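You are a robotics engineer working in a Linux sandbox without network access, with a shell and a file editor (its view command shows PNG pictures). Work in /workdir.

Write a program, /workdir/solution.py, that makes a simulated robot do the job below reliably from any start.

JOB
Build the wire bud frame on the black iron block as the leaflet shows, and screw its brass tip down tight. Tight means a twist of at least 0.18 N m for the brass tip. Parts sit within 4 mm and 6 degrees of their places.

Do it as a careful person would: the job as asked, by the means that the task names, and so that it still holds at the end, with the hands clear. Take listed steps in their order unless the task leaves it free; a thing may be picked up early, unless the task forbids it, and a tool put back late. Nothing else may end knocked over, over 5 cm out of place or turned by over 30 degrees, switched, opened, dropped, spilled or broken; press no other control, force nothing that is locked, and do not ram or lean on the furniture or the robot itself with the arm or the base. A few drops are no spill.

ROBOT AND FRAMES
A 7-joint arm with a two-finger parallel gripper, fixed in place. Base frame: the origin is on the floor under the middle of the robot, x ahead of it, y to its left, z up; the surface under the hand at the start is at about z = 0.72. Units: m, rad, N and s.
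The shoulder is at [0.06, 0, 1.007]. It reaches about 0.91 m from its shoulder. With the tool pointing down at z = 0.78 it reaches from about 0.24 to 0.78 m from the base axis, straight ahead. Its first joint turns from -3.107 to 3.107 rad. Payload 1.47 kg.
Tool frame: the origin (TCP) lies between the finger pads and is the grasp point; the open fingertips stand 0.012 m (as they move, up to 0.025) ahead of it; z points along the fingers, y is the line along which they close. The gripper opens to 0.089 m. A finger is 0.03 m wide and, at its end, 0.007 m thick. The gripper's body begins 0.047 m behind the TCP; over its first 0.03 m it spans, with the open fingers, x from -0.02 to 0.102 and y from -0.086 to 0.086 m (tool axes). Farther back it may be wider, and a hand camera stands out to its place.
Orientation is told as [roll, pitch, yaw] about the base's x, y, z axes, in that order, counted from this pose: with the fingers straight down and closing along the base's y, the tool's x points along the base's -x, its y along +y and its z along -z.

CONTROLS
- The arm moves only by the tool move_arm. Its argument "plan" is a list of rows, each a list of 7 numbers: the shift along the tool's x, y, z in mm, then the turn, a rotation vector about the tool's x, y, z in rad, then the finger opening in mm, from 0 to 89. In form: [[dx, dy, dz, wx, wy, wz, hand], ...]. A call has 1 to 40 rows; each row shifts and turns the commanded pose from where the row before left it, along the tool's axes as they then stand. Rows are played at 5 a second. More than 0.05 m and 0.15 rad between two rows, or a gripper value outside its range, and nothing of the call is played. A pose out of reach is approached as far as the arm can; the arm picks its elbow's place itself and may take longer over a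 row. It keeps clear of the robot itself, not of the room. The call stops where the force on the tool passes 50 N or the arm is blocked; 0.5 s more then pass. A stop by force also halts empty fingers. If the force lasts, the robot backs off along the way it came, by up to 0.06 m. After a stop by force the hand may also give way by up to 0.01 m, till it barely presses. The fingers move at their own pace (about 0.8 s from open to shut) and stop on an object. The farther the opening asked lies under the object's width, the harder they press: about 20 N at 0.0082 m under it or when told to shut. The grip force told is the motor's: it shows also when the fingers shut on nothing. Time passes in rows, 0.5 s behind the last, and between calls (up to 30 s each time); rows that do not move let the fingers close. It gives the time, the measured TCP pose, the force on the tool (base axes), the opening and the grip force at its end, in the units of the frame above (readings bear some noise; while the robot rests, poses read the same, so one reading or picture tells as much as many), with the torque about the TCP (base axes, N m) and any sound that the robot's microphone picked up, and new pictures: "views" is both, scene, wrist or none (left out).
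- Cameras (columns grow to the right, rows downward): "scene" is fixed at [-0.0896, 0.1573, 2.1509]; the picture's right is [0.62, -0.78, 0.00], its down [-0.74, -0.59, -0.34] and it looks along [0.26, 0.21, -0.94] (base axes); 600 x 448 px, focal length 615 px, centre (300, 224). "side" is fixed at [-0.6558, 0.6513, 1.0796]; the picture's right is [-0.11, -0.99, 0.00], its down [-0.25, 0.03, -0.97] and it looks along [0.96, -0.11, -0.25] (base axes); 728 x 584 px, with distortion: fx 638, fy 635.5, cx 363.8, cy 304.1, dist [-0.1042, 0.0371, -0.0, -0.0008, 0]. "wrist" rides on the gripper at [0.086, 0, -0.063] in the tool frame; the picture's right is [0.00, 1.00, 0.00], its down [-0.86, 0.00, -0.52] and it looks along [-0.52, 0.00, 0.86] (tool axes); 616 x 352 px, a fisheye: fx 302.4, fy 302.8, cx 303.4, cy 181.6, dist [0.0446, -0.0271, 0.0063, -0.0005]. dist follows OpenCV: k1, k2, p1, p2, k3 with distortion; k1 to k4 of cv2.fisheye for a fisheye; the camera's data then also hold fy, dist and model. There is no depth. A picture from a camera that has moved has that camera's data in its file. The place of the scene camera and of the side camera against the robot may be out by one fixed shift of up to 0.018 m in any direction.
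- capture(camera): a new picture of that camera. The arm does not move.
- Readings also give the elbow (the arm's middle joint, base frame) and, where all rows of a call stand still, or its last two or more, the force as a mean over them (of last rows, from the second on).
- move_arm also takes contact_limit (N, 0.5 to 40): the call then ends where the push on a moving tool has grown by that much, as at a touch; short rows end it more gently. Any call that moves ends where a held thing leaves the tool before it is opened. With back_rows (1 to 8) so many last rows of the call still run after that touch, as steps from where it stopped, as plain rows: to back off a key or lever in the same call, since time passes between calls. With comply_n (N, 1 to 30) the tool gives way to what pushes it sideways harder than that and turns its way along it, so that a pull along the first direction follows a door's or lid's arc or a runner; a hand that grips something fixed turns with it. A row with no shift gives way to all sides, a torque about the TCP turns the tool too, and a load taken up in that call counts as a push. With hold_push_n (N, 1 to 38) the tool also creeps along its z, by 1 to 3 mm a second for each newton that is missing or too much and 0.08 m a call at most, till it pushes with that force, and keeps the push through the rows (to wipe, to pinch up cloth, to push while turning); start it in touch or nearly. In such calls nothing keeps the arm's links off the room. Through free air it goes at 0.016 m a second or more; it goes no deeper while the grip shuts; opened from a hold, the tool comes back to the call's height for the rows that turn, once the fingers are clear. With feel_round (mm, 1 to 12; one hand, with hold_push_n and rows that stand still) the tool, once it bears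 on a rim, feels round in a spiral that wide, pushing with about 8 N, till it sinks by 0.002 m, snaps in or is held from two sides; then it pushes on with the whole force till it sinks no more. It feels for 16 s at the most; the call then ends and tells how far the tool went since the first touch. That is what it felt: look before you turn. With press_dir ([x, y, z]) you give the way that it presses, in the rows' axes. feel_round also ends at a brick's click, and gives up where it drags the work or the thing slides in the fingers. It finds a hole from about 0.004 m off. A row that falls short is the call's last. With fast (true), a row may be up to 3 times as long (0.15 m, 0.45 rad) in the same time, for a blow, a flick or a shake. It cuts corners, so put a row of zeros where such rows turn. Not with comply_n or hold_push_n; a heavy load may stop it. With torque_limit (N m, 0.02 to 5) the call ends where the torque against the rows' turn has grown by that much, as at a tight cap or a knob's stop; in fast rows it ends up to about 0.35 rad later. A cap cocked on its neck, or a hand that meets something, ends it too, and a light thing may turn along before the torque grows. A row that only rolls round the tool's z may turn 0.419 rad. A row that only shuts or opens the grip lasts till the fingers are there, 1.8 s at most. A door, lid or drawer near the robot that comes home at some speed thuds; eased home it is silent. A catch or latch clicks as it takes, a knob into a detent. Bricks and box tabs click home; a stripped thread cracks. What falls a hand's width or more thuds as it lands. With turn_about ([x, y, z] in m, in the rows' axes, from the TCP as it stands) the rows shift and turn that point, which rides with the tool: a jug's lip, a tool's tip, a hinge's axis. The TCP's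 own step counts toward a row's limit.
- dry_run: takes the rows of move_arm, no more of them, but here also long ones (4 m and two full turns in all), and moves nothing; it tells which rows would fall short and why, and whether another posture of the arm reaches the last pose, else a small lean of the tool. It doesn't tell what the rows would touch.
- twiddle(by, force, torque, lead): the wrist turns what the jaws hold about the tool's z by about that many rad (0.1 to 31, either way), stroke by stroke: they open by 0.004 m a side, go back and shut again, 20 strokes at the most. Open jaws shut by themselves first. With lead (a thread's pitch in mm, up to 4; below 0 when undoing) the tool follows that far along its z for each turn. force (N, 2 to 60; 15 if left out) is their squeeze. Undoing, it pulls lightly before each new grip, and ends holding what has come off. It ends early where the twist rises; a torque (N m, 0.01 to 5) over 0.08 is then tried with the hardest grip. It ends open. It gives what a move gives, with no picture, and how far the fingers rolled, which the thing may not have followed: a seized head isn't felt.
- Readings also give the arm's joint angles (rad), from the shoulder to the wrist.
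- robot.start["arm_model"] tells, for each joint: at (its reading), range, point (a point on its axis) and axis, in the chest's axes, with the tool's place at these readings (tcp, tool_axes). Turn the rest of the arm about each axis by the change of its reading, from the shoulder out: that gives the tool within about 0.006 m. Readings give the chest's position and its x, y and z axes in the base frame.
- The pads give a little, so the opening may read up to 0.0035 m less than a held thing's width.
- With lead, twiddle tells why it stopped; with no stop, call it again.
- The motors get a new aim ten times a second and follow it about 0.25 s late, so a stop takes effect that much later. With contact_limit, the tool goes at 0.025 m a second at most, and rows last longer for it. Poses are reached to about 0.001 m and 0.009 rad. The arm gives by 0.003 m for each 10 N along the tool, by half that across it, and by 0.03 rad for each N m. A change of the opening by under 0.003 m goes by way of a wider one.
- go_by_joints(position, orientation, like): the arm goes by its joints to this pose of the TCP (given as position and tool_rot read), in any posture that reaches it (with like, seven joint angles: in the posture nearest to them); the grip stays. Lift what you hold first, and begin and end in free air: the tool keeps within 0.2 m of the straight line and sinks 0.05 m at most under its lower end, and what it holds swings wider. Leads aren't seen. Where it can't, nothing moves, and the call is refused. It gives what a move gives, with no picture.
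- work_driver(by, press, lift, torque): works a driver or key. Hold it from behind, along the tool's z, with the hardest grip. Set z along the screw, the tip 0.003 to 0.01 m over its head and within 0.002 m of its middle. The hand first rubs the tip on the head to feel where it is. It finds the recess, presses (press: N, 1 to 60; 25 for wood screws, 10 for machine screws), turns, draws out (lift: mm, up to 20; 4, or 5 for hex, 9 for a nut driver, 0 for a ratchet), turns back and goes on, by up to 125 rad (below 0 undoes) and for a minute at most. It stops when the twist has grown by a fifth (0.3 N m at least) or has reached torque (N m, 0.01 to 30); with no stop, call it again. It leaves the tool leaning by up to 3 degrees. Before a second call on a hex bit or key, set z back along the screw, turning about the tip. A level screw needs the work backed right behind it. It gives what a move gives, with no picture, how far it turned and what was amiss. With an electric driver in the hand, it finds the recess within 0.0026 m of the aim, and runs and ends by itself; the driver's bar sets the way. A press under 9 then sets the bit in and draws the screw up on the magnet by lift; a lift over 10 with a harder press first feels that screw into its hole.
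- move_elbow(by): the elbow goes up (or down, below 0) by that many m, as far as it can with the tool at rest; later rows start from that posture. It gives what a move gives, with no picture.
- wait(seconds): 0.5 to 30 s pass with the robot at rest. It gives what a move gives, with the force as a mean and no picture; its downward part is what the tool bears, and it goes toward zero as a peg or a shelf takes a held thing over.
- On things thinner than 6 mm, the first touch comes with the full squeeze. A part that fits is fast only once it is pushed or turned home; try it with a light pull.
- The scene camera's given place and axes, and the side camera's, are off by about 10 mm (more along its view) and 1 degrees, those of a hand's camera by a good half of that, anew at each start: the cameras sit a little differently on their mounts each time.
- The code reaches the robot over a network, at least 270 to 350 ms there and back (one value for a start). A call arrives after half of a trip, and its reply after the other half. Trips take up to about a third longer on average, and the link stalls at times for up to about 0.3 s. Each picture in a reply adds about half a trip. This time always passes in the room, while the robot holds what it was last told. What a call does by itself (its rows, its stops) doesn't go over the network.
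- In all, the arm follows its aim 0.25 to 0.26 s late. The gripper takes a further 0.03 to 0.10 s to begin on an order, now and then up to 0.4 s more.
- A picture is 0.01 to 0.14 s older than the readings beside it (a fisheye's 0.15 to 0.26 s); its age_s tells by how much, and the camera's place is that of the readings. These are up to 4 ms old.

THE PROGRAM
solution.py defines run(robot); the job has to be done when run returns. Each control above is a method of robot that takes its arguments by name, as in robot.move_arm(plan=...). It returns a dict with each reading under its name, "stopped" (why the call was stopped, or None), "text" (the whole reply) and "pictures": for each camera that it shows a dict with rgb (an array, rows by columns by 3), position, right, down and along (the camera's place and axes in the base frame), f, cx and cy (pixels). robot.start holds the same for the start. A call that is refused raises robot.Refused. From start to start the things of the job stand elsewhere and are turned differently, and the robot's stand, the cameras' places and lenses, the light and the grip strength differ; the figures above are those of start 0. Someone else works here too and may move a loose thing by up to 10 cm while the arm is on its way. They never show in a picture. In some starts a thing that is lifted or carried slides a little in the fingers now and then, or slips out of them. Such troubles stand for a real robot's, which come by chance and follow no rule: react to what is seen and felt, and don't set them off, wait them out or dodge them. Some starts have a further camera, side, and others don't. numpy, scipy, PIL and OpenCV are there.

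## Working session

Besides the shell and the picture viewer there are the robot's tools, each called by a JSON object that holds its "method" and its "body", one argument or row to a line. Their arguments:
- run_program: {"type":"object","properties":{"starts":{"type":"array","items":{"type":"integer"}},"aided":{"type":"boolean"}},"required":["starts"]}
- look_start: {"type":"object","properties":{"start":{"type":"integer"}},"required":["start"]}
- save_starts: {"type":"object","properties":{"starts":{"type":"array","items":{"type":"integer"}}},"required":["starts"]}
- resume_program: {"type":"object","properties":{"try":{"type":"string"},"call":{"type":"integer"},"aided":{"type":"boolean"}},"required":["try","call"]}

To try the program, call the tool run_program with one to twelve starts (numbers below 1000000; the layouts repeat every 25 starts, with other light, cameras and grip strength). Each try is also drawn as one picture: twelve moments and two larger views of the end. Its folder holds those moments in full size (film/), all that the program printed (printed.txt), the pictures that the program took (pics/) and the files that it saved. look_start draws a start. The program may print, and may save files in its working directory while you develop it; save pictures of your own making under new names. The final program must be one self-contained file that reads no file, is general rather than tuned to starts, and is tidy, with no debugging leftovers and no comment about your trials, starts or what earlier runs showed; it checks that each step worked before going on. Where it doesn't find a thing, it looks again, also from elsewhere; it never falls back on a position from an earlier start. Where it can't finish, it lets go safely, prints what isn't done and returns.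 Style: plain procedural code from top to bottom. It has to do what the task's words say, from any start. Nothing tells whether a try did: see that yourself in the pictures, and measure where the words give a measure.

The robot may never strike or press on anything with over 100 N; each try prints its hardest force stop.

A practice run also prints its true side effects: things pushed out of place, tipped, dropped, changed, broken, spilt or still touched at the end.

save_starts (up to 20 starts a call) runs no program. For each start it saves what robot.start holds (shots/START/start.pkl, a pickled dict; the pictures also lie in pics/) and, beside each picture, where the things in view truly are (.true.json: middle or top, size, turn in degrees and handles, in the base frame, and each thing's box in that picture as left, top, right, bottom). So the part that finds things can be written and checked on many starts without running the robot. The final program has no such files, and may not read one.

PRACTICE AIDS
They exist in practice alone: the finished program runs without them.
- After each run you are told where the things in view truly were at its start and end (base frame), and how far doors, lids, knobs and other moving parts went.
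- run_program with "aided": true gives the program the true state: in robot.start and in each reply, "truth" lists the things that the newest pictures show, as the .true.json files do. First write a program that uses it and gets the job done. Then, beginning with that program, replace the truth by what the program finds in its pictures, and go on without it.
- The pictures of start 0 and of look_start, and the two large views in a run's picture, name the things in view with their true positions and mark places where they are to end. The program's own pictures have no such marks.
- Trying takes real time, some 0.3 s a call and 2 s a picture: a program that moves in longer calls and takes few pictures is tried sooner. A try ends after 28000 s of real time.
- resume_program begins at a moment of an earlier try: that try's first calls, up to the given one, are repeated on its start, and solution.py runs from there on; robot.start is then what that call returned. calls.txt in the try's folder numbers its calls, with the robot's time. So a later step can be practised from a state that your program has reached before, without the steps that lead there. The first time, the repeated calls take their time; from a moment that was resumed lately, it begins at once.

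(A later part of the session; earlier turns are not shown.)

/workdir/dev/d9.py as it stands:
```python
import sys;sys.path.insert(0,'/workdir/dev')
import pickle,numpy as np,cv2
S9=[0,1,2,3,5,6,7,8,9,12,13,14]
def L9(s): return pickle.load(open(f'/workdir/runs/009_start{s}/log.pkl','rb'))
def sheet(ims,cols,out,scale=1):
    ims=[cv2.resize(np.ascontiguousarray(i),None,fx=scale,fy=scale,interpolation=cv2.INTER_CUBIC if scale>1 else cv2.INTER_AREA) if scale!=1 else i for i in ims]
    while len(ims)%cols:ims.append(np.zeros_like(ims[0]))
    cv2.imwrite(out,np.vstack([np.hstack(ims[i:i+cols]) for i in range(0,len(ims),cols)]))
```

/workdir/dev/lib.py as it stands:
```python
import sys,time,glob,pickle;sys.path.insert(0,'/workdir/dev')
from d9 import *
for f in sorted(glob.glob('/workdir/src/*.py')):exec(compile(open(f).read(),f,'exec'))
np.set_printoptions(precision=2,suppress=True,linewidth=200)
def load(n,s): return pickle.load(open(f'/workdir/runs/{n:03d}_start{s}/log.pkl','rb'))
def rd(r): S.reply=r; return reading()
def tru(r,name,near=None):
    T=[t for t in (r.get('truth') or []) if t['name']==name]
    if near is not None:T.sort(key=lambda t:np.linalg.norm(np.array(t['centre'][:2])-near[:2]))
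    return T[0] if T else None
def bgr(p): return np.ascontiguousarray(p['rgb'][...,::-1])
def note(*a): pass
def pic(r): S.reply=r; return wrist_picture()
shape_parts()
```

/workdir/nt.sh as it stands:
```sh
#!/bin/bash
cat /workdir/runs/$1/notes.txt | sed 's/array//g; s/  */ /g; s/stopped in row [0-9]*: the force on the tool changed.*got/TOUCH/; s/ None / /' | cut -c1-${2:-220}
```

{"method": "run_program", "body": {
  "starts": [150,153,159,160,167,169,171,173],
  "aided": true
}}

```text
start 150: the program ran to its end; ended at 1580 s after 502 calls; force stops 0; side effects: none; picture: runs/033_start150/film.png
truly, at the start (base frame, m): iron block middle [0.286, 0.505, 0.848], turned -48.0 degrees; wire rib middle [0.159, 0.568, 0.846], turned 44.0 degrees; wire rib middle [0.13, 0.598, 0.846], turned 44.0 degrees; wire rib middle [0.101, 0.629, 0.846], turned 44.0 degrees; wire rib middle [0.072, 0.659, 0.846], turned 44.0 degrees; wire rib middle [0.346, 0.391, 0.846], turned 45.0 degrees; wire rib middle [0.375, 0.362, 0.846], turned 45.0 degrees; wire rib middle [0.405, 0.332, 0.846], turned 45.0 degrees; wire rib middle [0.435, 0.302, 0.846], turned 45.0 degrees; woven wire band middle [-0.003, 0.749, 0.74], turned -46.0 degrees; large twisted hoop middle [0.523, 0.225, 0.744], turned -45.0 degrees; small twisted hoop middle [-0.003, 0.749, 0.744], turned -46.0 degrees; crown cup middle [0.666, 0.132, 0.731], turned 139.0 degrees; brass tip middle [0.415, 0.17, 0.742], turned -37.0 degrees; parts board middle [0.466, 0.282, 0.733], turned -45.0 degrees; long piece of binding wire middle [0.257, 0.674, 0.721]
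truly, at the end (base frame, m): iron block middle [0.286, 0.505, 0.848], turned -48.0 degrees; wire rib middle [0.289, 0.56, 0.843], turned 87.0 degrees; wire rib middle [0.199, 0.625, 0.74], turned -53.0 degrees; wire rib middle [0.231, 0.508, 0.843], turned 177.0 degrees; wire rib middle [0.249, 0.546, 0.843], turned 132.0 degrees; wire rib middle [0.327, 0.542, 0.843], turned 42.0 degrees; wire rib middle [0.283, 0.45, 0.843], turned -94.0 degrees; wire rib middle [0.405, 0.332, 0.846], turned 45.0 degrees; wire rib middle [0.434, 0.303, 0.846], turned 45.0 degrees; woven wire band middle [-0.003, 0.749, 0.74], turned -46.0 degrees; large twisted hoop middle [0.523, 0.225, 0.744], turned -45.0 degrees; small twisted hoop middle [-0.003, 0.749, 0.744], turned -46.0 degrees; crown cup middle [0.666, 0.132, 0.731], turned 139.0 degrees; brass tip middle [0.415, 0.17, 0.742], turned -37.0 degrees; long piece of binding wire middle [0.257, 0.674, 0.721]; leaflet middle [0.425, 0.738, 0.853], turned -37.0 degrees
time

start 153: the program ran to its end; ended at 1151 s after 342 calls; force stops 0; side effects: none; picture: runs/033_start153/film.png
truly, at the start (base frame, m): iron block middle [0.298, 0.452, 0.848], turned -138.0 degrees; wire rib middle [0.23, 0.587, 0.846], turned 45.0 degrees; wire rib middle [0.2, 0.616, 0.846], turned 45.0 degrees; wire rib middle [0.171, 0.646, 0.846], turned 45.0 degrees; wire rib middle [0.141, 0.676, 0.846], turned 45.0 degrees; wire rib middle [0.41, 0.385, 0.846], turned 45.0 degrees; wire rib middle [0.44, 0.355, 0.846], turned 45.0 degrees; wire rib middle [0.469, 0.325, 0.846], turned 45.0 degrees; wire rib middle [0.499, 0.295, 0.846], turned 45.0 degrees; woven wire band middle [0.064, 0.765, 0.74], turned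 -45.0 degrees; large twisted hoop middle [0.587, 0.218, 0.744], turned -45.0 degrees; small twisted hoop middle [0.064, 0.765, 0.744], turned -45.0 degrees; crown cup middle [0.507, 0.455, 0.738], turned 151.0 degrees; brass tip middle [0.763, 0.152, 0.738], turned 43.0 degrees; parts board middle [0.53, 0.275, 0.733], turned -45.0 degrees; wire S-hook middle [0.651, 0.424, 0.722], turned 70.0 degrees
truly, at the end (base frame, m): iron block middle [0.298, 0.452, 0.848], turned -138.0 degrees; wire rib middle [0.243, 0.455, 0.843], turned 177.0 degrees; wire rib middle [0.302, 0.507, 0.843], turned 87.0 degrees; wire rib middle [0.335, 0.411, 0.843], turned -48.0 degrees; wire rib middle [0.257, 0.415, 0.843], turned -138.0 degrees; wire rib middle [0.297, 0.397, 0.843], turned -93.0 degrees; wire rib middle [0.339, 0.488, 0.843], turned 42.0 degrees; wire rib middle [0.262, 0.493, 0.843], turned 132.0 degrees; wire rib middle [0.353, 0.448, 0.843], turned -3.0 degrees; woven wire band middle [0.064, 0.765, 0.74], turned -45.0 degrees; large twisted hoop middle [0.587, 0.218, 0.744], turned -45.0 degrees; small twisted hoop middle [0.064, 0.765, 0.744], turned -45.0 degrees; crown cup middle [0.508, 0.456, 0.738], turned 151.0 degrees; brass tip middle [0.763, 0.152, 0.738], turned 43.0 degrees; parts board middle [0.53, 0.275, 0.733], turned -45.0 degrees; long piece of binding wire middle [0.328, 0.674, 0.721]
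done

start 159: the program ran to its end; ended at 722 s after 217 calls; force stops 0; side effects: none; picture: runs/033_start159/film.png
truly, at the start (base frame, m): iron block middle [0.393, 0.474, 0.848], turned -38.0 degrees; wire rib middle [0.276, 0.584, 0.846], turned 46.0 degrees; wire rib middle [0.246, 0.614, 0.846], turned 46.0 degrees; wire rib middle [0.215, 0.643, 0.846], turned 46.0 degrees; wire rib middle [0.185, 0.672, 0.846], turned 46.0 degrees; wire rib middle [0.487, 0.391, 0.846], turned 45.0 degrees; wire rib middle [0.517, 0.362, 0.846], turned 45.0 degrees; wire rib middle [0.546, 0.332, 0.846], turned 45.0 degrees; wire rib middle [0.576, 0.302, 0.846], turned 45.0 degrees; woven wire band middle [0.106, 0.759, 0.74], turned -44.0 degrees; large twisted hoop middle [0.664, 0.225, 0.744], turned -45.0 degrees; small twisted hoop middle [0.106, 0.759, 0.744], turned -44.0 degrees; crown cup middle [0.519, 0.198, 0.735], turned 129.0 degrees; brass tip middle [0.567, 0.141, 0.738], turned 134.0 degrees; parts board middle [0.607, 0.282, 0.733], turned -45.0 degrees; wire S-hook middle [0.721, 0.424, 0.722], turned 70.0 degrees
truly, at the end (base frame, m): iron block middle [0.393, 0.474, 0.848], turned -38.0 degrees; wire rib middle [0.387, 0.529, 0.843], turned 97.0 degrees; wire rib middle [0.339, 0.468, 0.843], turned -174.0 degrees; wire rib middle [0.35, 0.508, 0.843], turned 142.0 degrees; wire rib middle [0.448, 0.481, 0.843], turned 7.0 degrees; wire rib middle [0.427, 0.517, 0.843], turned 52.0 degrees; wire rib middle [0.436, 0.44, 0.843], turned -38.0 degrees; wire rib middle [0.359, 0.431, 0.843], turned -128.0 degrees; wire rib middle [0.4, 0.419, 0.843], turned -83.0 degrees; woven wire band middle [0.106, 0.759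, 0.74], turned -44.0 degrees; large twisted hoop middle [0.664, 0.225, 0.744], turned -45.0 degrees; small twisted hoop middle [0.106, 0.759, 0.744], turned -44.0 degrees; crown cup middle [0.519, 0.198, 0.735], turned 129.0 degrees; brass tip middle [0.567, 0.141, 0.738], turned 134.0 degrees; parts board middle [0.607, 0.282, 0.733], turned -45.0 degrees; long piece of binding wire middle [0.399, 0.674, 0.721]
done

start 160: the program ran to its end; ended at 1303 s after 395 calls; force stops 0; side effects: none; picture: runs/033_start160/film.png
truly, at the start (base frame, m): iron block middle [0.571, 0.017, 0.848], turned -16.0 degrees; wire rib middle [0.567, 0.16, 0.846], turned -2.0 degrees; wire rib middle [0.568, 0.202, 0.846], turned -2.0 degrees; wire rib middle [0.57, 0.244, 0.846], turned -2.0 degrees; wire rib middle [0.571, 0.286, 0.846], turned -2.0 degrees; wire rib middle [0.578, -0.142, 0.846], turned -2.0 degrees; wire rib middle [0.577, -0.184, 0.846], turned -2.0 degrees; wire rib middle [0.575, -0.226, 0.846], turned -2.0 degrees; wire rib middle [0.574, -0.268, 0.846], turned -2.0 degrees; woven wire band middle [0.584, 0.403, 0.74], turned -92.0 degrees; large twisted hoop middle [0.578, -0.385, 0.744], turned -92.0 degrees; small twisted hoop middle [0.584, 0.403, 0.744], turned -92.0 degrees; crown cup middle [0.569, -0.511, 0.736], turned -64.0 degrees; brass tip middle [0.504, -0.181, 0.747], turned 171.0 degrees; parts board middle [0.58, 0.313, 0.733], turned -92.0 degrees; long piece of binding wire middle [0.709, 0.145, 0.721]
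truly, at the end (base frame, m): iron block middle [0.571, 0.017, 0.848], turned -16.0 degrees; wire rib middle [0.523, -0.01, 0.843], turned -151.0 degrees; wire rib middle [0.619, 0.044, 0.843], turned 29.0 degrees; wire rib middle [0.624, 0.002, 0.843], turned -16.0 degrees; wire rib middle [0.586, 0.07, 0.843], turned 74.0 degrees; wire rib middle [0.518, 0.032, 0.843], turned 164.0 degrees; wire rib middle [0.544, 0.065, 0.843], turned 119.0 degrees; wire rib middle [0.598, -0.031, 0.843], turned -61.0 degrees; wire rib middle [0.556, -0.036, 0.843], turned -105.0 degrees; woven wire band middle [0.584, 0.403, 0.74], turned -92.0 degrees; large twisted hoop middle [0.577, -0.385, 0.744], turned -92.0 degrees; small twisted hoop middle [0.584, 0.403, 0.744], turned -92.0 degrees; crown cup middle [0.569, -0.511, 0.736], turned -63.0 degrees; brass tip middle [0.503, -0.181, 0.747], turned 171.0 degrees; long piece of binding wire middle [0.711, 0.154, 0.721]; leaflet middle [0.863, 0.09, 0.853], turned -81.0 degrees
done

start 167: the program ran to its end; ended at 922 s after 212 calls; force stops 0; side effects: bud side on the floor; picture: runs/033_start167/film.png
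truly, at the start (base frame, m): iron block middle [0.592, 0.025, 0.848], turned -93.0 degrees; wire rib middle [0.576, 0.161, 0.846], turned 5.0 degrees; wire rib middle [0.573, 0.202, 0.846], turned 5.0 degrees; wire rib middle [0.569, 0.244, 0.846], turned 5.0 degrees; wire rib middle [0.566, 0.286, 0.846], turned 5.0 degrees; wire rib middle [0.578, -0.126, 0.846], turned -1.0 degrees; wire rib middle [0.578, -0.168, 0.846], turned -1.0 degrees; wire rib middle [0.577, -0.21, 0.846], turned -1.0 degrees; wire rib middle [0.577, -0.252, 0.846], turned -1.0 degrees; woven wire band middle [0.565, 0.404, 0.74], turned -85.0 degrees; large twisted hoop middle [0.583, -0.369, 0.744], turned -91.0 degrees; small twisted hoop middle [0.565, 0.404, 0.744], turned -85.0 degrees; crown cup middle [0.51, -0.494, 0.736], turned -102.0 degrees; brass tip middle [0.673, -0.191, 0.747], turned -12.0 degrees; parts board middle [0.584, -0.289, 0.733], turned -91.0 degrees
truly, at the end (base frame, m): iron block middle [0.592, 0.025, 0.848], turned -93.0 degrees; wire rib middle [0.631, 0.064, 0.843], turned 42.0 degrees; wire rib middle [0.647, 0.025, 0.843], turned -3.0 degrees; wire rib middle [0.261, 0.168, 0.032], turned 121.0 degrees; wire rib middle [0.566, 0.287, 0.846], turned 5.0 degrees; wire rib middle [0.553, -0.014, 0.843], turned -138.0 degrees; wire rib middle [0.578, -0.168, 0.846], turned -1.0 degrees; wire rib middle [0.577, -0.21, 0.846], turned -1.0 degrees; wire rib middle [0.577, -0.252, 0.846], turned -1.0 degrees; woven wire band middle [0.565, 0.404, 0.74], turned -85.0 degrees; large twisted hoop middle [0.583, -0.369, 0.744], turned -91.0 degrees; small twisted hoop middle [0.565, 0.404, 0.744], turned -85.0 degrees; crown cup middle [0.51, -0.494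, 0.736], turned -102.0 degrees; brass tip middle [0.673, -0.191, 0.747], turned -12.0 degrees; parts board middle [0.584, -0.289, 0.733], turned -91.0 degrees; wire S-hook middle [0.75, -0.34, 0.722], turned 75.0 degrees
truly, parts that move: long hooked wire end middle turns from 0 (shut) to 178 (open) degrees: 0 at the start, 0 to 0 on the way, 0 at the end; straight wire end tip turns from 0 (shut) to 178 (open) degrees: -0 at the start, -0 to -0 on the way, -0 at the end
a rib has fallen and was not found

start 169: the program ran to its end; ended at 173 s after 38 calls; force stops 0; side effects: none; picture: runs/033_start169/film.png
truly, at the start (base frame, m): iron block middle [0.666, 0.063, 0.848], turned -97.0 degrees; wire rib middle [0.604, 0.225, 0.846], turned 0.0 degrees; wire rib middle [0.604, 0.267, 0.846], turned 0.0 degrees; wire rib middle [0.604, 0.309, 0.846], turned 0.0 degrees; wire rib middle [0.605, 0.351, 0.846], turned 0.0 degrees; wire rib middle [0.621, -0.068, 0.846], turned 0.0 degrees; wire rib middle [0.621, -0.11, 0.846], turned 0.0 degrees; wire rib middle [0.621, -0.152, 0.846], turned 0.0 degrees; wire rib middle [0.621, -0.194, 0.846], turned 0.0 degrees; woven wire band middle [0.613, 0.468, 0.74], turned -90.0 degrees; large twisted hoop middle [0.629, -0.31, 0.744], turned -90.0 degrees; small twisted hoop middle [0.613, 0.468, 0.744], turned -90.0 degrees; crown cup middle [0.74, -0.077, 0.737], turned -63.0 degrees; brass tip middle [0.5, -0.242, 0.738], turned 65.0 degrees
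truly, at the end (base frame, m): iron block middle [0.666, 0.063, 0.848], turned -97.0 degrees; wire rib middle [0.752, 0.082, 0.723], turned 33.0 degrees; wire rib middle [0.604, 0.267, 0.846], turned 0.0 degrees; wire rib middle [0.604, 0.309, 0.846], turned 0.0 degrees; wire rib middle [0.605, 0.351, 0.846], turned 0.0 degrees; wire rib middle [0.621, -0.068, 0.846], turned 0.0 degrees; wire rib middle [0.621, -0.11, 0.846], turned 0.0 degrees; wire rib middle [0.621, -0.152, 0.846], turned 0.0 degrees; wire rib middle [0.621, -0.194, 0.846], turned 0.0 degrees; woven wire band middle [0.613, 0.468, 0.74], turned -90.0 degrees; large twisted hoop middle [0.629, -0.31, 0.744], turned -90.0 degrees; small twisted hoop middle [0.613, 0.468, 0.744], turned -90.0 degrees; crown cup middle [0.74, -0.077, 0.737], turned -63.0 degrees; brass tip middle [0.5, -0.242, 0.738], turned 65.0 degrees; leaflet middle [0.91, 0.15, 0.853], turned -95.0 degrees; long piece of binding wire middle [0.758, 0.194, 0.721]
a rib has fallen where the hand cannot take it

start 171: the program ran to its end; ended at 426 s after 109 calls; force stops 0; side effects: none; picture: runs/033_start171/film.png
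truly, at the start (base frame, m): iron block middle [0.562, -0.07, 0.848], turned -90.0 degrees; wire rib middle [0.521, 0.056, 0.846], turned 0.0 degrees; wire rib middle [0.521, 0.098, 0.846], turned 0.0 degrees; wire rib middle [0.521, 0.14, 0.846], turned 0.0 degrees; wire rib middle [0.521, 0.182, 0.846], turned 0.0 degrees; wire rib middle [0.518, -0.226, 0.846], turned 1.0 degrees; wire rib middle [0.519, -0.268, 0.846], turned 1.0 degrees; wire rib middle [0.519, -0.31, 0.846], turned 1.0 degrees; wire rib middle [0.52, -0.352, 0.846], turned 1.0 degrees; woven wire band middle [0.529, 0.3, 0.74], turned -90.0 degrees; large twisted hoop middle [0.529, -0.468, 0.744], turned -89.0 degrees; small twisted hoop middle [0.529, 0.3, 0.744], turned -90.0 degrees; crown cup middle [0.425, -0.188, 0.736], turned -133.0 degrees; brass tip middle [0.395, -0.465, 0.738], turned -174.0 degrees; long piece of binding wire middle [0.659, 0.045, 0.721]; leaflet middle [0.782, -0.05, 0.853], turned -90.0 degrees
truly, at the end (base frame, m): iron block middle [0.562, -0.071, 0.848], turned -89.0 degrees; wire rib middle [0.617, -0.072, 0.843], turned 1.0 degrees; wire rib middle [0.664, -0.003, 0.734], turned 172.0 degrees; wire rib middle [0.521, 0.143, 0.846], turned 0.0 degrees; wire rib middle [0.521, 0.185, 0.846], turned 0.0 degrees; wire rib middle [0.602, -0.109, 0.843], turned -44.0 degrees; wire rib middle [0.519, -0.268, 0.846], turned 1.0 degrees; wire rib middle [0.519, -0.31, 0.846], turned 1.0 degrees; wire rib middle [0.52, -0.352, 0.846], turned 1.0 degrees; woven wire band middle [0.529, 0.3, 0.74], turned -90.0 degrees; large twisted hoop middle [0.529, -0.468, 0.744], turned -89.0 degrees; small twisted hoop middle [0.529, 0.3, 0.744], turned -90.0 degrees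; crown cup middle [0.425, -0.188, 0.736], turned -133.0 degrees; brass tip middle [0.395, -0.465, 0.738], turned -174.0 degrees; long piece of binding wire middle [0.645, 0.044, 0.721]; leaflet middle [0.782, -0.05, 0.853], turned -90.0 degrees
a rib has fallen where the hand cannot take it

start 173: the program ran to its end; ended at 303 s after 105 calls; force stops 0; side effects: none; picture: runs/033_start173/film.png
truly, at the start (base frame, m): iron block middle [0.34, 0.451, 0.848], turned -48.0 degrees; wire rib middle [0.204, 0.522, 0.846], turned 44.0 degrees; wire rib middle [0.175, 0.552, 0.846], turned 44.0 degrees; wire rib middle [0.145, 0.582, 0.846], turned 44.0 degrees; wire rib middle [0.116, 0.612, 0.846], turned 44.0 degrees; wire rib middle [0.416, 0.321, 0.846], turned 45.0 degrees; wire rib middle [0.446, 0.291, 0.846], turned 45.0 degrees; wire rib middle [0.476, 0.261, 0.846], turned 45.0 degrees; wire rib middle [0.505, 0.231, 0.846], turned 45.0 degrees; woven wire band middle [0.04, 0.702, 0.74], turned -46.0 degrees; large twisted hoop middle [0.593, 0.155, 0.744], turned -45.0 degrees; small twisted hoop middle [0.04, 0.702, 0.744], turned -46.0 degrees; crown cup middle [0.59, 0.322, 0.737], turned 135.0 degrees; brass tip middle [0.549, 0.028, 0.738], turned 124.0 degrees; long piece of binding wire middle [0.328, 0.604, 0.721]; leaflet middle [0.469, 0.655, 0.853], turned -53.0 degrees
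truly, at the end (base frame, m): iron block middle [0.34, 0.451, 0.848], turned -48.0 degrees; wire rib middle [0.346, 0.505, 0.843], turned 87.0 degrees; wire rib middle [0.305, 0.494, 0.843], turned 132.0 degrees; wire rib middle [0.145, 0.582, 0.846], turned 44.0 degrees; wire rib middle [0.116, 0.612, 0.846], turned 44.0 degrees; wire rib middle [0.383, 0.485, 0.843], turned 42.0 degrees; wire rib middle [0.415, 0.495, 0.723], turned 6.0 degrees; wire rib middle [0.475, 0.262, 0.846], turned 45.0 degrees; wire rib middle [0.505, 0.232, 0.846], turned 45.0 degrees; woven wire band middle [0.04, 0.702, 0.74], turned -46.0 degrees; large twisted hoop middle [0.593, 0.155, 0.744], turned -45.0 degrees; small twisted hoop middle [0.04, 0.702, 0.744], turned -46.0 degrees; crown cup middle [0.59, 0.322, 0.737], turned 135.0 degrees; brass tip middle [0.549, 0.028, 0.738], turned 124.0 degrees; leaflet middle [0.469, 0.655, 0.853], turned -53.0 degrees; long piece of binding wire middle [0.327, 0.604, 0.721]
a rib has fallen where the hand cannot take it
```

```bash
cd /workdir; cat > rn.sh <<'EOF'
#!/bin/bash
# recovery notes, compact
./nt.sh $1 ${2:-125} | awk '/DROP|LOST/{c++} c>=1' | grep -v -e '\] look' -e '\] prong' -e '\] probe' -e 'crown' -e 'brass' -e '\] rough' -e 'hover rib' -e 'plan rib 3.0 cost [0-9]\{3\}' -e '\] LOST chest' -e '\] board' -e 'ribsearch' -e '\] depth' | awk '
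/\] slide/{ if($1!=lastc){ds=ds" "sprintf("%.0f",$3)}; lastc=$1; next}
/plan rib/{pl=$0; next}
/\] stand/{st=$0; next} /\] bed/{st=$0; next}
{ if(ds){print "   slide" ds; ds=""}; if(pl && /touch|shut|MISSED|UNFIN/){print pl; pl=""}; if(st && !/make room/){print st}; st=""; print}' | sed 's/\.\([0-9]\)[0-9]*\([] ]\)/.\1\2/g' | uniq -f1
EOF
for s in 150 153 159 160; do echo == $s; ./rn.sh 033_start$s; done
```

```text
== 150
[46|126] DROP 3 11 29
[75|247] ribstereo 0.7 [226.5 602.2 731.0] [-0. -0. -1.] [ 0.9 -0.2 0. ]
[75|247] make room [287.8 548.2 725.8]
[102|317] ribstereo 0.7 [226.1 602.3 731.1] [ 0.0 0. -1. ] [ 0.9 -0.2 0.0]
[105|332] drag 10.6 [0.0 0.0 0. ] 10
[105|332] plan rib 31.0 cost 26.5 24.9 gap [0.3] lean 0.0 0.0 roll -1.541
[108|343] touch [-0.0 -0.9 -0.9 ] [-0.8 -1.1 2.7]
[109|345] shut 32.1 [-0.1 -2. 2.2] [ 0.3 -0.6 0.8 ]
[119|375] ribstereo 0.7 [230.1 610.5 730.8] [ 0. -0.0 -1. ] [ 0.9 -0.1 0.0]
[122|390] drag 29.6 [0.0 0.0 0. ] 8
[122|390] plan rib 31.0 cost 28.6 25.1 gap [0.3] lean 0.0 0.0 roll -1.685
[125|401] touch [ 0.0 0.0 -0.6 ] [ 0.2 -0.9 3.3]
[126|403] shut 32.6 [ 0.2 -0.6 2.7] [ 0.2 -0.1 0.4 ]
[136|434] ribstereo 0.7 [236.5 625.0 730.8] [ 0.0 0. -1. ] [ 0.9 -0.1 0.0]
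[136|434] make room [ 95.8 617.5 728.8]
[158|500] ribstereo 0.7 [236.7 625.0 730.8] [ 0. -0.0 -1. ] [ 0.9 -0.1 0. ]
[158|500] make room [ 66.8 647.9 728.8]
[176|563] ribstereo 0.7 [236.5 625. 730.5] [-0.0 -0.0 -1. ] [ 0.9 -0.1 -0.0]
[179|584] plan rib 31.0 cost 30.4 25.5 gap [0.3] lean 0.0 0.0 roll -1.607
[176|563] bed [ 2.5 2.5 14.1 14.1] [ 88.8 608.8 784.6]
[182|591] touch [ 1.0 -0.4 -0.8 ] [1.3 1.4 2.9]
[183|593] shut 18.8 [-1.2 -1.2 1.4] [-0.0 -0.6 4. ]
[184|595] MISSED [-0.0 -0.5 4. ] None
[189|615] ribstereo 0.7 [239.8 629.5 731.0] [-0. -0. -1.] [ 1. -0.1 -0. ]
[192|638] plan rib 31.0 cost 38.7 35.6 gap [0.3] lean 0.0 0.0 roll -1.536
[189|615] bed [ 2.5 2.5 14.1 14.1] [ 85.1 605.3 784.8]
[195|644] touch [ 0.0 -0.5 -0.9 ] [1.1 0.3 3. ]
[196|647] shut 19.0 [ 0.1 -0.4 1.7] [-0.0 -1.0 3.9 ]
[197|649] MISSED [-0.0 -1.0 3.9 ] None
[202|669] ribstereo 0.7 [239.7 622.6 730.9] [ 0. -0. -1.] [ 1. -0.0 0. ]
[205|682] drag 35.8 [ 0.0 -0.0 0. ] 5
[205|682] plan rib 31.0 cost 31.2 25.0 gap [0.3] lean 0.0 0.0 roll -1.467
[208|693] touch [-0.0 -0.2 -0.6 ] [ 1.1 -0.5 2.7]
[209|695] shut 32.5 [-0.9 -1.4 2. ] [-0.5 0.2 0.4 ]
[219|724] ribstereo 0.8 [263.3 611.3 730.6 ] [-0.0 0.0 -1. ] [ 1. -0.0 -0.0]
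[219|724] make room [287.8 548.2 725.8]
[243|798] ribstereo 0.7 [263.3 611.5 730.4] [ 0. -0.0 -1. ] [ 1. -0.0 0. ]
[243|798] make room [256.8 537.1 725.8]
[261|860] ribstereo 0.7 [263.2 611.6 730.9] [ 0. -0.0 -1. ] [ 1. -0.0 0.0]
[264|882] plan rib 31.0 cost 28.6 24.8 gap [0.3] lean 0.0 0.0 roll -1.483
[261|860] bed [ 2.0 2.0 2.1 13.6] [114.7 575.3 782.6]
[267|890] touch [ 0.8 0.3 -0.8 ] [ 0.1 -0.8 2.9]
[268|892] shut 19.4 [-0.1 -0.5 0.7] [0.7 0.7 3.9 ]
[269|894] MISSED [0.7 0.6 3.9 ] None
[274|914] ribstereo 0.7 [263.8 606.1 730.4] [-0.0 -0.0 -0.9] [ 1. -0.0 -0.0]
[280|941] plan rib 31.0 cost 33.2 31.8 gap [0.3] lean 0.0 0.0 roll 1.212
[274|914] bed [ 2.4 2.4 2.6 17.9 ] [ 87.5 606.8 786.4]
[283|948] touch [ 0.1 -0.3 -0.9 ] [ 0.6 -0.2 1.3]
[284|950] shut 32.5 [-0.3 0.2 3. ] [ 0.1 -0.4 0.8 ]
[285|952] LOST loose [0.2064, 0.6095, 0.7]
[299|1016] ribstereo 0.7 [267.3 612.4 730.3 ] [-0.0 -0.0 -0.9] [ 0.9 -0.1 -0.0]
[302|1035] plan rib 31.0 cost 26.9 24.6 gap [0.3] lean 0.0 0.1 roll 1.594
[299|1016] bed [ 2.4 2.4 2.5 17.7] [ 75.1 594.7 788.5]
[305|1042] touch [-0.1 0.5 -0.7] [ 0. -0.6 2.9]
[306|1044] shut 33.2 [0.1 1.6 1.8] [ 0.0 0.8 -0.0]
[307|1049] heldrib 0.1 0.1 [ 1.4 0.1 -0. ] [-0. 0.0 -0.9] 33.200
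[308|1053] bed [ 2.5 2.5 2.6 62.5] [ 78.0 598.7 787.6]
[320|1097] ribstereo 0.7 [158.9 659.4 743.9] [-0.0 -0.0 -0.9] [ 0.7 0.7 -0.1 ]
[323|1111] plan rib 31.0 cost 0.5 0.4 gap [4.4] lean 0.0 0.0 roll -0.586
[320|1097] stand 1.5 [283.5 462.3 725.8] [False, False]
[326|1118] shut 31.9 [-0.6 -0.2 0.6] [-0.0 0.8 0.6]
[327|1122] heldrib 0.4 0.4 [ 0.5 -0.7 0.0] [-0.0 0.0 0.4] 31.900
[327|1122] stand 1.1 [283.5 462.3 725.8] [False, False]
[328|1130] heldrib 0.6 0.6 [ 0. 0.5 -0.0] [-0.0 0.0 0.4] 31.900
[331|1139] top 0.0 [11.4 6.9 0.8]
   slide 2 1 2 1 1 0 -3 1 -0
[340|1157] sunk 22.0 31.900
[361|1208] DROP 4 12 23
[377|1267] ribstereo 0.6 [387.9 507.7 728.9] [ 0.0 -0.0 -1. ] [ 0.2 0.9 -0.0]
[377|1267] make room [328.6 503.1 725.8]
[398|1326] ribstereo 0.7 [387.8 508.0 728.7] [ 0.0 -0.0 -1. ] [ 0.2 0.9 -0.0]
[398|1326] make room [314.5 473.3 725.8]
[417|1382] ribstereo 0.8 [388. 508.0 729.0] [ 0.0 -0.0 -1. ] [ 0.2 0.9 -0.0]
[417|1382] make room [283.5 462.3 725.8]
[469|1485] ribstereo 0.8 [388.0 507.8 729.2] [ 0.0 -0.0 -1. ] [ 0.2 0.9 -0.0]
[473|1500] plan rib 31.0 cost 3.2 2.6 gap [2.5] lean 0.1 0.1 roll 0.387
[469|1485] stand 1.2 [283.5 462.3 725.8] [False, False]
[476|1507] shut 31.1 [-0.4 -0.8 -0.1] [-1.2 -0.5 0.3]
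[477|1512] heldrib 0.5 0.5 [1.7 1.0 0.2] [-0.7 0.2 5.0] 31.100
[477|1512] stand 1.2 [283.5 462.3 725.8] [False, False]
[478|1519] heldrib 0.6 0.6 [-0.2 -0.3 -0.0] [-0.2 0.0 1.8] 31.100
[481|1529] top 0.0 [10.4 6.9 0.5]
   slide 2 2 2 1 1 2 0 -3 2 2 2 2 -1
[494|1554] sunk 23.2 31.100
[502|1579] UNFINISHED time
== 153
[32|94] DROP 2 16 21
[54|204] ribstereo 0.7 [362.6 633.3 724.1] [-0.0 0.0 -1. ] [0.0 1. 0.0]
[59|228] drag 34.7 [-0.0 0.0 0. ] 7
[59|228] plan rib 31.0 cost 31.5 26.8 gap [0.3] lean 0.2 0.2 roll 0.496
[62|240] touch [-0.7 0.7 -0.8] [-0.2 0.5 0.1]
[63|242] shut 33.1 [ 0.6 -0.9 2.3] [-0.4 0.8 -0.1]
[73|272] ribstereo 0.8 [337.1 648.3 724.0] [-0.0 0.0 -1. ] [0.0 1. 0.0]
[73|272] make room [433.2 343.8 729.7]
[92|332] ribstereo 0.8 [336.8 648.4 723.2] [-0.0 0. -1. ] [0.0 1. 0. ]
[92|332] make room [462.9 314. 729.7]
[109|394] ribstereo 0.8 [336.9 648.1 723.9 ] [-0.0 0.0 -1. ] [0.0 1. 0.0]
[109|394] make room [492.6 284.1 729.7]
[127|453] ribstereo 0.8 [336.9 648.1 723.9] [-0.0 0.0 -1. ] [0.0 1. 0.0]
[127|453] make room [300.0 494.7 726.7]
[147|519] ribstereo 0.8 [337. 648.3 723.8] [-0.0 0.0 -1. ] [0.0 1. 0.0]
[150|538] plan rib 31.0 cost 31.9 28.2 gap [0.3] lean -0.2 0.2 roll 0.367
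[147|519] bed [ 1.4 13.5 15.0 62.6] [445.7 295.0 786.3]
[153|544] touch [ 1.1 -3.0 -1.3] [0.5 0. 0.8]
[154|546] shut 33.1 [-2.3 -0.8 2.1] [ 0.7 -1.8 -0.2]
[155|551] heldrib 0.2 0.2 [ 1.5 1.9 -0.3] [0.0 0. 0.1] 33.100
[156|555] bed [ 1.0 62.2 64.5 107.9] [443.2 292.6 786.6]
[168|597] ribstereo 0.8 [527.4 353.7 742.3 ] [-0.1 -0.1 -0.9] [ 0.7 0.7 -0.1]
[171|611] plan rib 31.0 cost 0.5 0.4 gap [2.5] lean 0.0 0.1 roll 0.214
[168|597] stand 1.3 [295.0 408.8 726.7] [False, False]
[174|619] shut 32.4 [-0.3 -0.5 0.8] [-0.4 -0.4 0.5]
[175|623] heldrib 0.4 0.5 [-0.1 -0.2 -0. ] [-0.0 0.0 -1.7] 32.400
[175|623] stand 1.2 [295.0 408.8 726.7] [False, False]
[176|630] heldrib 0.5 0.6 [ 0.0 -0.0 -0. ] [ 0. -0. 0.9] 32.400
[179|640] top 0.0 [13.1 6.8 0.1]
   slide 2 2 2 1 2 1 1 1 -2 0 -1
[190|661] sunk 23.9 32.400
[237|773] DROP 5 5 40
[253|835] ribstereo 0.7 [282.3 674.0 732.9] [0.1 0.1 0.9] [ 0.9 0.0 -0.1]
[256|858] plan rib 31.0 cost 26.1 25.6 gap [2.5] lean 0.1 0.0 roll -0.789
[253|835] bed [ 1.2 1.3 1.4 30.4] [225.8 597.7 777.5]
[259|866] shut 32.6 [-0.1 0.6 0.6] [ 1.6 -0.2 1.0]
[260|870] heldrib 0.6 0.6 [-0.1 3.7 0. ] [-0.3 -0.0 3.2] 32.600
[261|874] bed [ 0.9 1.0 1.1 30.4] [226.1 597.1 777.6]
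[273|915] ribstereo 0.8 [263.4 634.9 743.0] [0.1 0.1 0.9] [ 0.6 0.7 -0.1]
[273|915] make room [295.0 408.8 726.7]
[291|973] ribstereo 0.8 [263.7 634.6 741.8] [0.1 0.0 0.9] [ 0.6 0.7 -0.1]
[294|986] plan rib 31.0 cost 0.5 0.4 gap [2.5] lean 0.0 0.1 roll -0.539
[291|973] stand 1.0 [265.4 423.2 726.7] [False, False]
[297|994] shut 32.2 [-0.4 0.4 0.4] [-0.1 -2.0 -1.4]
[298|998] heldrib 0.4 0.4 [-0.8 0.9 0. ] [ 0. -0.0 3.3] 32.200
[298|998] stand 1.3 [265.4 423.2 726.7] [False, False]
[299|1005] heldrib 0.5 0.5 [-0.0 1.4 0. ] [-0. 0. -0.6] 32.200
[302|1015] top 0.0 [12.2 6.1 -1.3]
   slide 2 2 1 2 2 1 -2 1 0 -2
[312|1035] sunk 21.1 32.200
== 159
[48|134] DROP 3 7 30
[70|248] ribstereo 0.6 [373.5 632.9 733.4] [0.1 0.1 0.9] [ 0.9 0.2 -0.1]
[70|248] make room [209.5 631.2 728.3]
[87|310] ribstereo 0.7 [373.5 633.0 733.5] [0.1 0.1 0.9] [ 0.9 0.2 -0.1]
[87|310] make room [179.6 660.1 728.3]
[105|372] ribstereo 0.7 [373.4 632.9 733.4] [0.1 0.1 0.9] [ 0.9 0.2 -0.1]
[108|392] plan rib 31.0 cost 25.4 25.1 gap [2.5] lean 0.1 0.1 roll -0.404
[105|372] bed [ 3.5 13.7 13.7 13.8] [272.2 595.2 776.1]
[111|400] shut 32.6 [ 0.8 -0.5 -0.5] [ 0.2 -0.1 0.3]
[112|404] heldrib 0.5 0.7 [-0.8 3.0 0.2] [4.1 2.0 3.3] 32.600
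[113|409] bed [ 2.6 30.4 30.4 91.8 ] [271.0 595.1 775.3]
[125|452] ribstereo 0.7 [311.2 636.4 740.8] [0.1 0.1 0.9] [ 0.6 0.7 -0.1]
[128|466] plan rib 31.0 cost 0.7 0.4 gap [2.5] lean 0.0 0.1 roll -0.454
[125|452] stand 0.9 [350.0 469.4 725.3] [False, False]
[131|473] shut 32.4 [ 0.3 -0.8 0.4] [ 0.3 0.4 -0.2]
[132|478] heldrib 0.4 0.4 [-0.4 -1.0 0. ] [0.0 0. 1.3] 32.400
[132|478] stand 0.9 [350.0 469.4 725.3] [False, False]
[133|484] heldrib 0.4 0.5 [ 0.8 1.5 -0. ] [-0. -0. -0.1] 32.400
[136|495] top 0.0 [13.1 6.0 0.6]
   slide 2 2 1 1 1 1 0 -2 1 -2
[146|515] sunk 22.9 32.400
[190|629] DROP 6 5 34
== 160
[17|63] DROP 1 13 22
[38|162] ribstereo 0.7 [722.9 31.6 723.2] [-0.0 -0.0 1. ] [ 0.6 -0.7 0. ]
[41|178] plan rib 31.0 cost 19.4 11.4 gap [0.3] lean -0.1 0.1 roll -0.938
[38|162] stand 1.0 [582.9 58.5 725.5] [False, False, False]
[44|186] touch [-1.4 0.7 -0.3] [-0.1 -0.3 2. ]
[45|189] shut 15.8 [0.7 0.1 1.8] [-1.0 1.0 3.9]
[46|191] MISSED [-1.4 1.1 3.1] None
[51|212] ribstereo 0.7 [733.1 42.1 723.7] [-0.0 -0.0 1. ] [ 0.7 -0.7 -0. ]
[56|230] plan rib 31.0 cost 36.9 32.1 gap [0.3] lean 0.0 0.0 roll -0.389
[51|212] stand 1.1 [582.9 58.5 725.5] [False, False, False]
[59|237] touch [ 0.0 0.1 -0.4] [-1.4 0. 3.6]
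[60|239] shut 32.6 [ 1.5 -1.3 2.5] [ 0.6 -1.1 0.9]
[61|244] heldrib 0.7 0.7 [-0.2 2.7 0.0] [ 0.0 -0.0 2.9] 32.600
[62|248] bed [ 67.3 72.2 94.6 187.8] [ 730.2 -191.5 748.3]
[74|294] ribstereo 0.7 [ 726.9 -251.0 724.6] [-0.0 -0.0 1. ] [-0.0 -1. -0.0]
[77|306] plan rib 31.0 cost 13.3 8.0 gap [0.3] lean 0.1 0.1 roll -1.284
[74|294] stand 1.2 [582.9 58.5 725.5] [False, False, False]
[80|313] touch [ 0.9 -1.1 1.9] [ 0.3 -0.4 3.4]
[81|316] shut 19.2 [ 0.9 -0.1 3.6] [ 0.5 -0.6 6.1]
[82|317] MISSED [ 0.3 -0.6 5.1] None
[87|339] ribstereo 0.7 [ 718.9 -249.7 724.7] [-0.0 -0.0 1. ] [ 0.0 -1. -0.0]
[91|354] plan rib 31.0 cost 11.9 6.6 gap [0.3] lean 0.0 0.0 roll -1.377
[87|339] stand 1.2 [582.9 58.5 725.5] [False, False, False]
[94|361] touch [1.0 1.2 2.5] [-0.8 -0.2 2. ]
[95|363] shut 19.0 [ 0.4 -0.1 1. ] [2.2 0.9 6.9]
[96|364] MISSED [2.2 1.0 6.9] None
[101|386] ribstereo 0.7 [ 724.3 -251.8 724.8] [-0.0 0.0 1. ] [ 0.0 -1. 0.0]
[104|399] plan rib 31.0 cost 21.6 17.0 gap [0.3] lean 0.0 0.0 roll -1.205
[101|386] stand 1.1 [582.9 58.5 725.5] [False, False, False]
[107|406] touch [-0.4 0.3 2.3] [0.9 1. 1.8]
[108|408] shut 19.3 [0.4 0. 1.7] [-0.3 0.4 6.6]
[109|410] MISSED [-0.2 0.4 6.7] None
[114|432] ribstereo 0.7 [ 733. -254.2 724.8] [-0.0 -0. 1. ] [ 0.1 -0.9 0.0]
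[114|432] make room [556.4 198.8 728.5]
[135|495] ribstereo 0.7 [ 733.3 -254.2 725.1] [-0.0 0. 1. ] [ 0.1 -0.9 0.0]
[135|495] make room [557.9 240.9 728.5]
[154|556] ribstereo 0.6 [ 732.8 -254.0 725.3] [-0.0 0. 1. ] [ 0.1 -0.9 0.0]
[154|556] make room [559.5 282.6 728.5]
[171|613] ribstereo 0.7 [ 732.9 -254.3 724.9] [-0.0 -0. 1. ] [ 0.1 -0.9 0. ]
[174|631] plan rib 31.0 cost 30.4 28.7 gap [0.3] lean 0.0 0.0 roll -0.598
[171|613] bed [ 2.3 2.3 2.7 18.5] [576.9 214.5 776.1]
[177|638] touch [0.4 0.0 1.1] [-0.5 1. 3.4]
[178|641] shut 33.0 [-0.7 1. 1.7] [0.0 0.5 2.4]
[179|645] heldrib 0.7 0.7 [-0.2 0.5 0.0] [ 0.0 -0.0 1.6] 33.000
[180|649] bed [ 1.4 1.4 1.9 65.8] [576.5 213.6 775.7]
[192|691] ribstereo 0.0 [621.0 215.6 874.0] [0.1 0.2 0.9] [ 0.9 -0.0 -0.1]
[198|739] ribstereo 0.7 [627.7 204.1 740.0] [-0.1 0.0 -0.9] [ 0.8 0.4 -0.1]
[201|753] plan rib 31.0 cost 1.8 1.6 gap [2.5] lean 0.1 0.1 roll 0.205
[198|739] stand 1.3 [533.8 -3.8 725.5] [False, False]
[204|762] shut 32.4 [-0.3 0.1 0.5] [ 0.9 -0.7 -1.1 ]
[205|766] heldrib 0.4 0.4 [0.4 0.7 0.0] [ 0.1 -0. -0.9] 32.400
[205|766] stand 1.3 [533.8 -3.8 725.5] [False, False]
[206|774] heldrib 0.4 0.4 [ 0.5 -0.1 0.0] [-0.0 0. 0.5 ] 32.400
[209|783] top 0.0 [10.6 6.2 2.3]
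   slide 2 1 2 1 1 -0 2 2 0 -1
[219|804] sunk 23.9 32.400
[263|916] DROP 4 7 31
[278|981] ribstereo 0.7 [ 729.2 -165.2 729.1] [-0.0 0.0 -1. ] [ 1. -0.0 -0.0]
[278|981] make room [592.3 -20.3 725.5]
[300|1047] ribstereo 0.7 [ 729.2 -165.2 729.2] [-0.0 -0. -1. ] [ 1. -0.0 -0.0]
[303|1060] plan rib 31.0 cost 0.4 0.4 gap [2.5] lean 0.0 0.0 roll 0.244
[300|1047] stand 1.8 [592.3 -20.3 725.5] [False, False, False]
[306|1067] shut 32.6 [-1.2 -0.3 0. ] [ 0.3 -0.2 -0.0]
[307|1072] heldrib 0.5 0.5 [1.2 0.4 0.0] [-0.0 0. 0.3] 32.600
[307|1072] stand 1.2 [592.3 -20.3 725.5] [False, False, False]
[308|1078] heldrib 0.3 0.4 [-1.1 -0.1 -0.0] [ 0.0 -0. -1.2] 32.200
[311|1088] top 0.0 [10.1 5.1 1.6]
   slide 2 1 1 2 2 0 -2 2 2 1 1 0 0 0 -0
[326|1116] sunk 0.9 31.600
[327|1118] heldrib 0.4 0.5 [-3.3 0.4 2.2] [-1.0 -1.4 2.3] 31.600
[330|1127] top 0.0 [10.3 -5.3 -0.3 ]
   slide 2 1 1 1 1 -2 2 1 1 1 0 -0
[342|1151] sunk 0.9 31.600
[343|1153] heldrib 0.4 0.5 [-0.7 0.2 -0.0] [-0.0 0.0 0.5] 31.100
[346|1162] top -0.0 [11.4 5.8 -0.6]
   slide 2 1 2 1 2 2 1 -0 3 3 2 2 1 0 0 -1
[362|1192] sunk 18.0 31.100
```

```bash
cd /workdir && for s in 167 169 171 173; do echo == $s; ./rn.sh 033_start$s | tail -12; done; python3 - <<'EOF'
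exec(open('dev/lib.py').read())
L=load(33,150)
ims=[]
for i in (178,182,264,267,301,305):
    while not L[i]['pictures']: i-=1
    im=bgr(L[i]['pictures']['wrist'])[120:,150:460]; ims.append(cv2.resize(im,None,fx=1.6,fy=1.6,interpolation=cv2.INTER_CUBIC)); print(i,L[i]['tag'],L[i]['finger_gap'])
cv2.imwrite('/tmp/a.png',np.vstack([np.hstack(ims[0::2]),np.hstack(ims[1::2])]))
EOF
```

```text
== 167
[134|519] stand 1.1 [560.0 -4.1 726.1] [False, False]
[145|567] touch [ 0.6 0.0 -1.0] [-1.7 -0.7 3.5]
[146|569] shut 30.9 [0. 1.9 2.3] [ 0.6 -0.1 0.4]
[147|574] heldrib 0.4 0.5 [-0.2 1.0 1.6] [-0.3 -4.7 -0.0] 30.900
[147|574] stand 1.8 [560.0 -4.1 726.1] [False, False]
[148|581] heldrib 0.5 0.5 [0.3 0.2 0.0] [ 0.0 -0.0 -0.3] 30.900
[151|590] top 0.0 [12.8 5.3 0.1]
   slide 2 2 1 2 1 1 -2 1 1 -1
[161|612] sunk 22.3 30.900
[175|654] DROP 3 10 28
[175|654] LOST heard: thud [0.5709, 0.2276, 1.1] [([0.261, 0.168, 0.0], 102), ([0.566, 0.287, 0.8], 3)]
[212|922] UNFINISHED a rib has fallen and was not found
== 169
[17|65] DROP 1 14 23
[38|172] ribstereo 0.7 [748.3 87.6 723.5] [-0.0 0. 1. ] [ 0.5 -0.8 0.0]
[38|172] plan rib 31.0 cost 113.2 112.1 gap [2.5] lean 0.0 0.0 roll 1.866
[38|172] UNFINISHED a rib has fallen where the hand cannot take it
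== 171
[81|314] stand 4.7 [ 531.3 -100.2 725.4] [False, False, False]
[87|337] MISSED [ 4.5 -2.3 43.0] stopped in row 1: the arm was blocked (forearm on something outside); the commanded pose 
[92|360] ribstereo 0.6 [667.6 7.6 738.7] [ 0.4 -0.0 -0.9] [ 0. -1. 0.0]
[96|377] plan rib 31.0 cost 34.3 30.9 gap [0.3] lean -0.1 0.4 roll 1.571
[92|360] stand 4.7 [ 531.3 -100.2 725.4] [False, False, False]
[99|384] touch [0.3 2.0 3.4] [-0.2 -0.2 2.4]
[100|387] shut 20.4 [ 0.7 -0.1 3.8] [0.3 2.1 7.2]
[101|388] MISSED [-0.4 2.2 4.8] None
[106|411] ribstereo 0.6 [664.1 4.0 733.1] [ 0.3 0.0 -0.9] [-0.0 -0.9 -0.0]
[109|426] drag 117.1 [0. 0.0 0. ] 6
[109|426] plan rib 31.0 cost 119.3 117.8 gap [2.5] lean -0.4 0.5 roll -1.240
[109|426] UNFINISHED a rib has fallen where the hand cannot take it
== 173
[35|97] DROP 2 5 22
[84|194] DROP 5 16 24
[105|303] ribstereo 0.6 [416.2 487.8 722.9] [ 0. 0.0 -1. ] [-0.1 0.9 0.0]
[105|303] plan rib 31.0 cost 112.6 112.0 gap [2.5] lean 0.0 0.0 roll 0.865
[105|303] UNFINISHED a rib has fallen where the hand cannot take it
178 hover 0.0451
182 shut 0.0188
263 hover 0.0447
267 shut 0.0194
301 hover 0.0451
305 shut 0.0332
```

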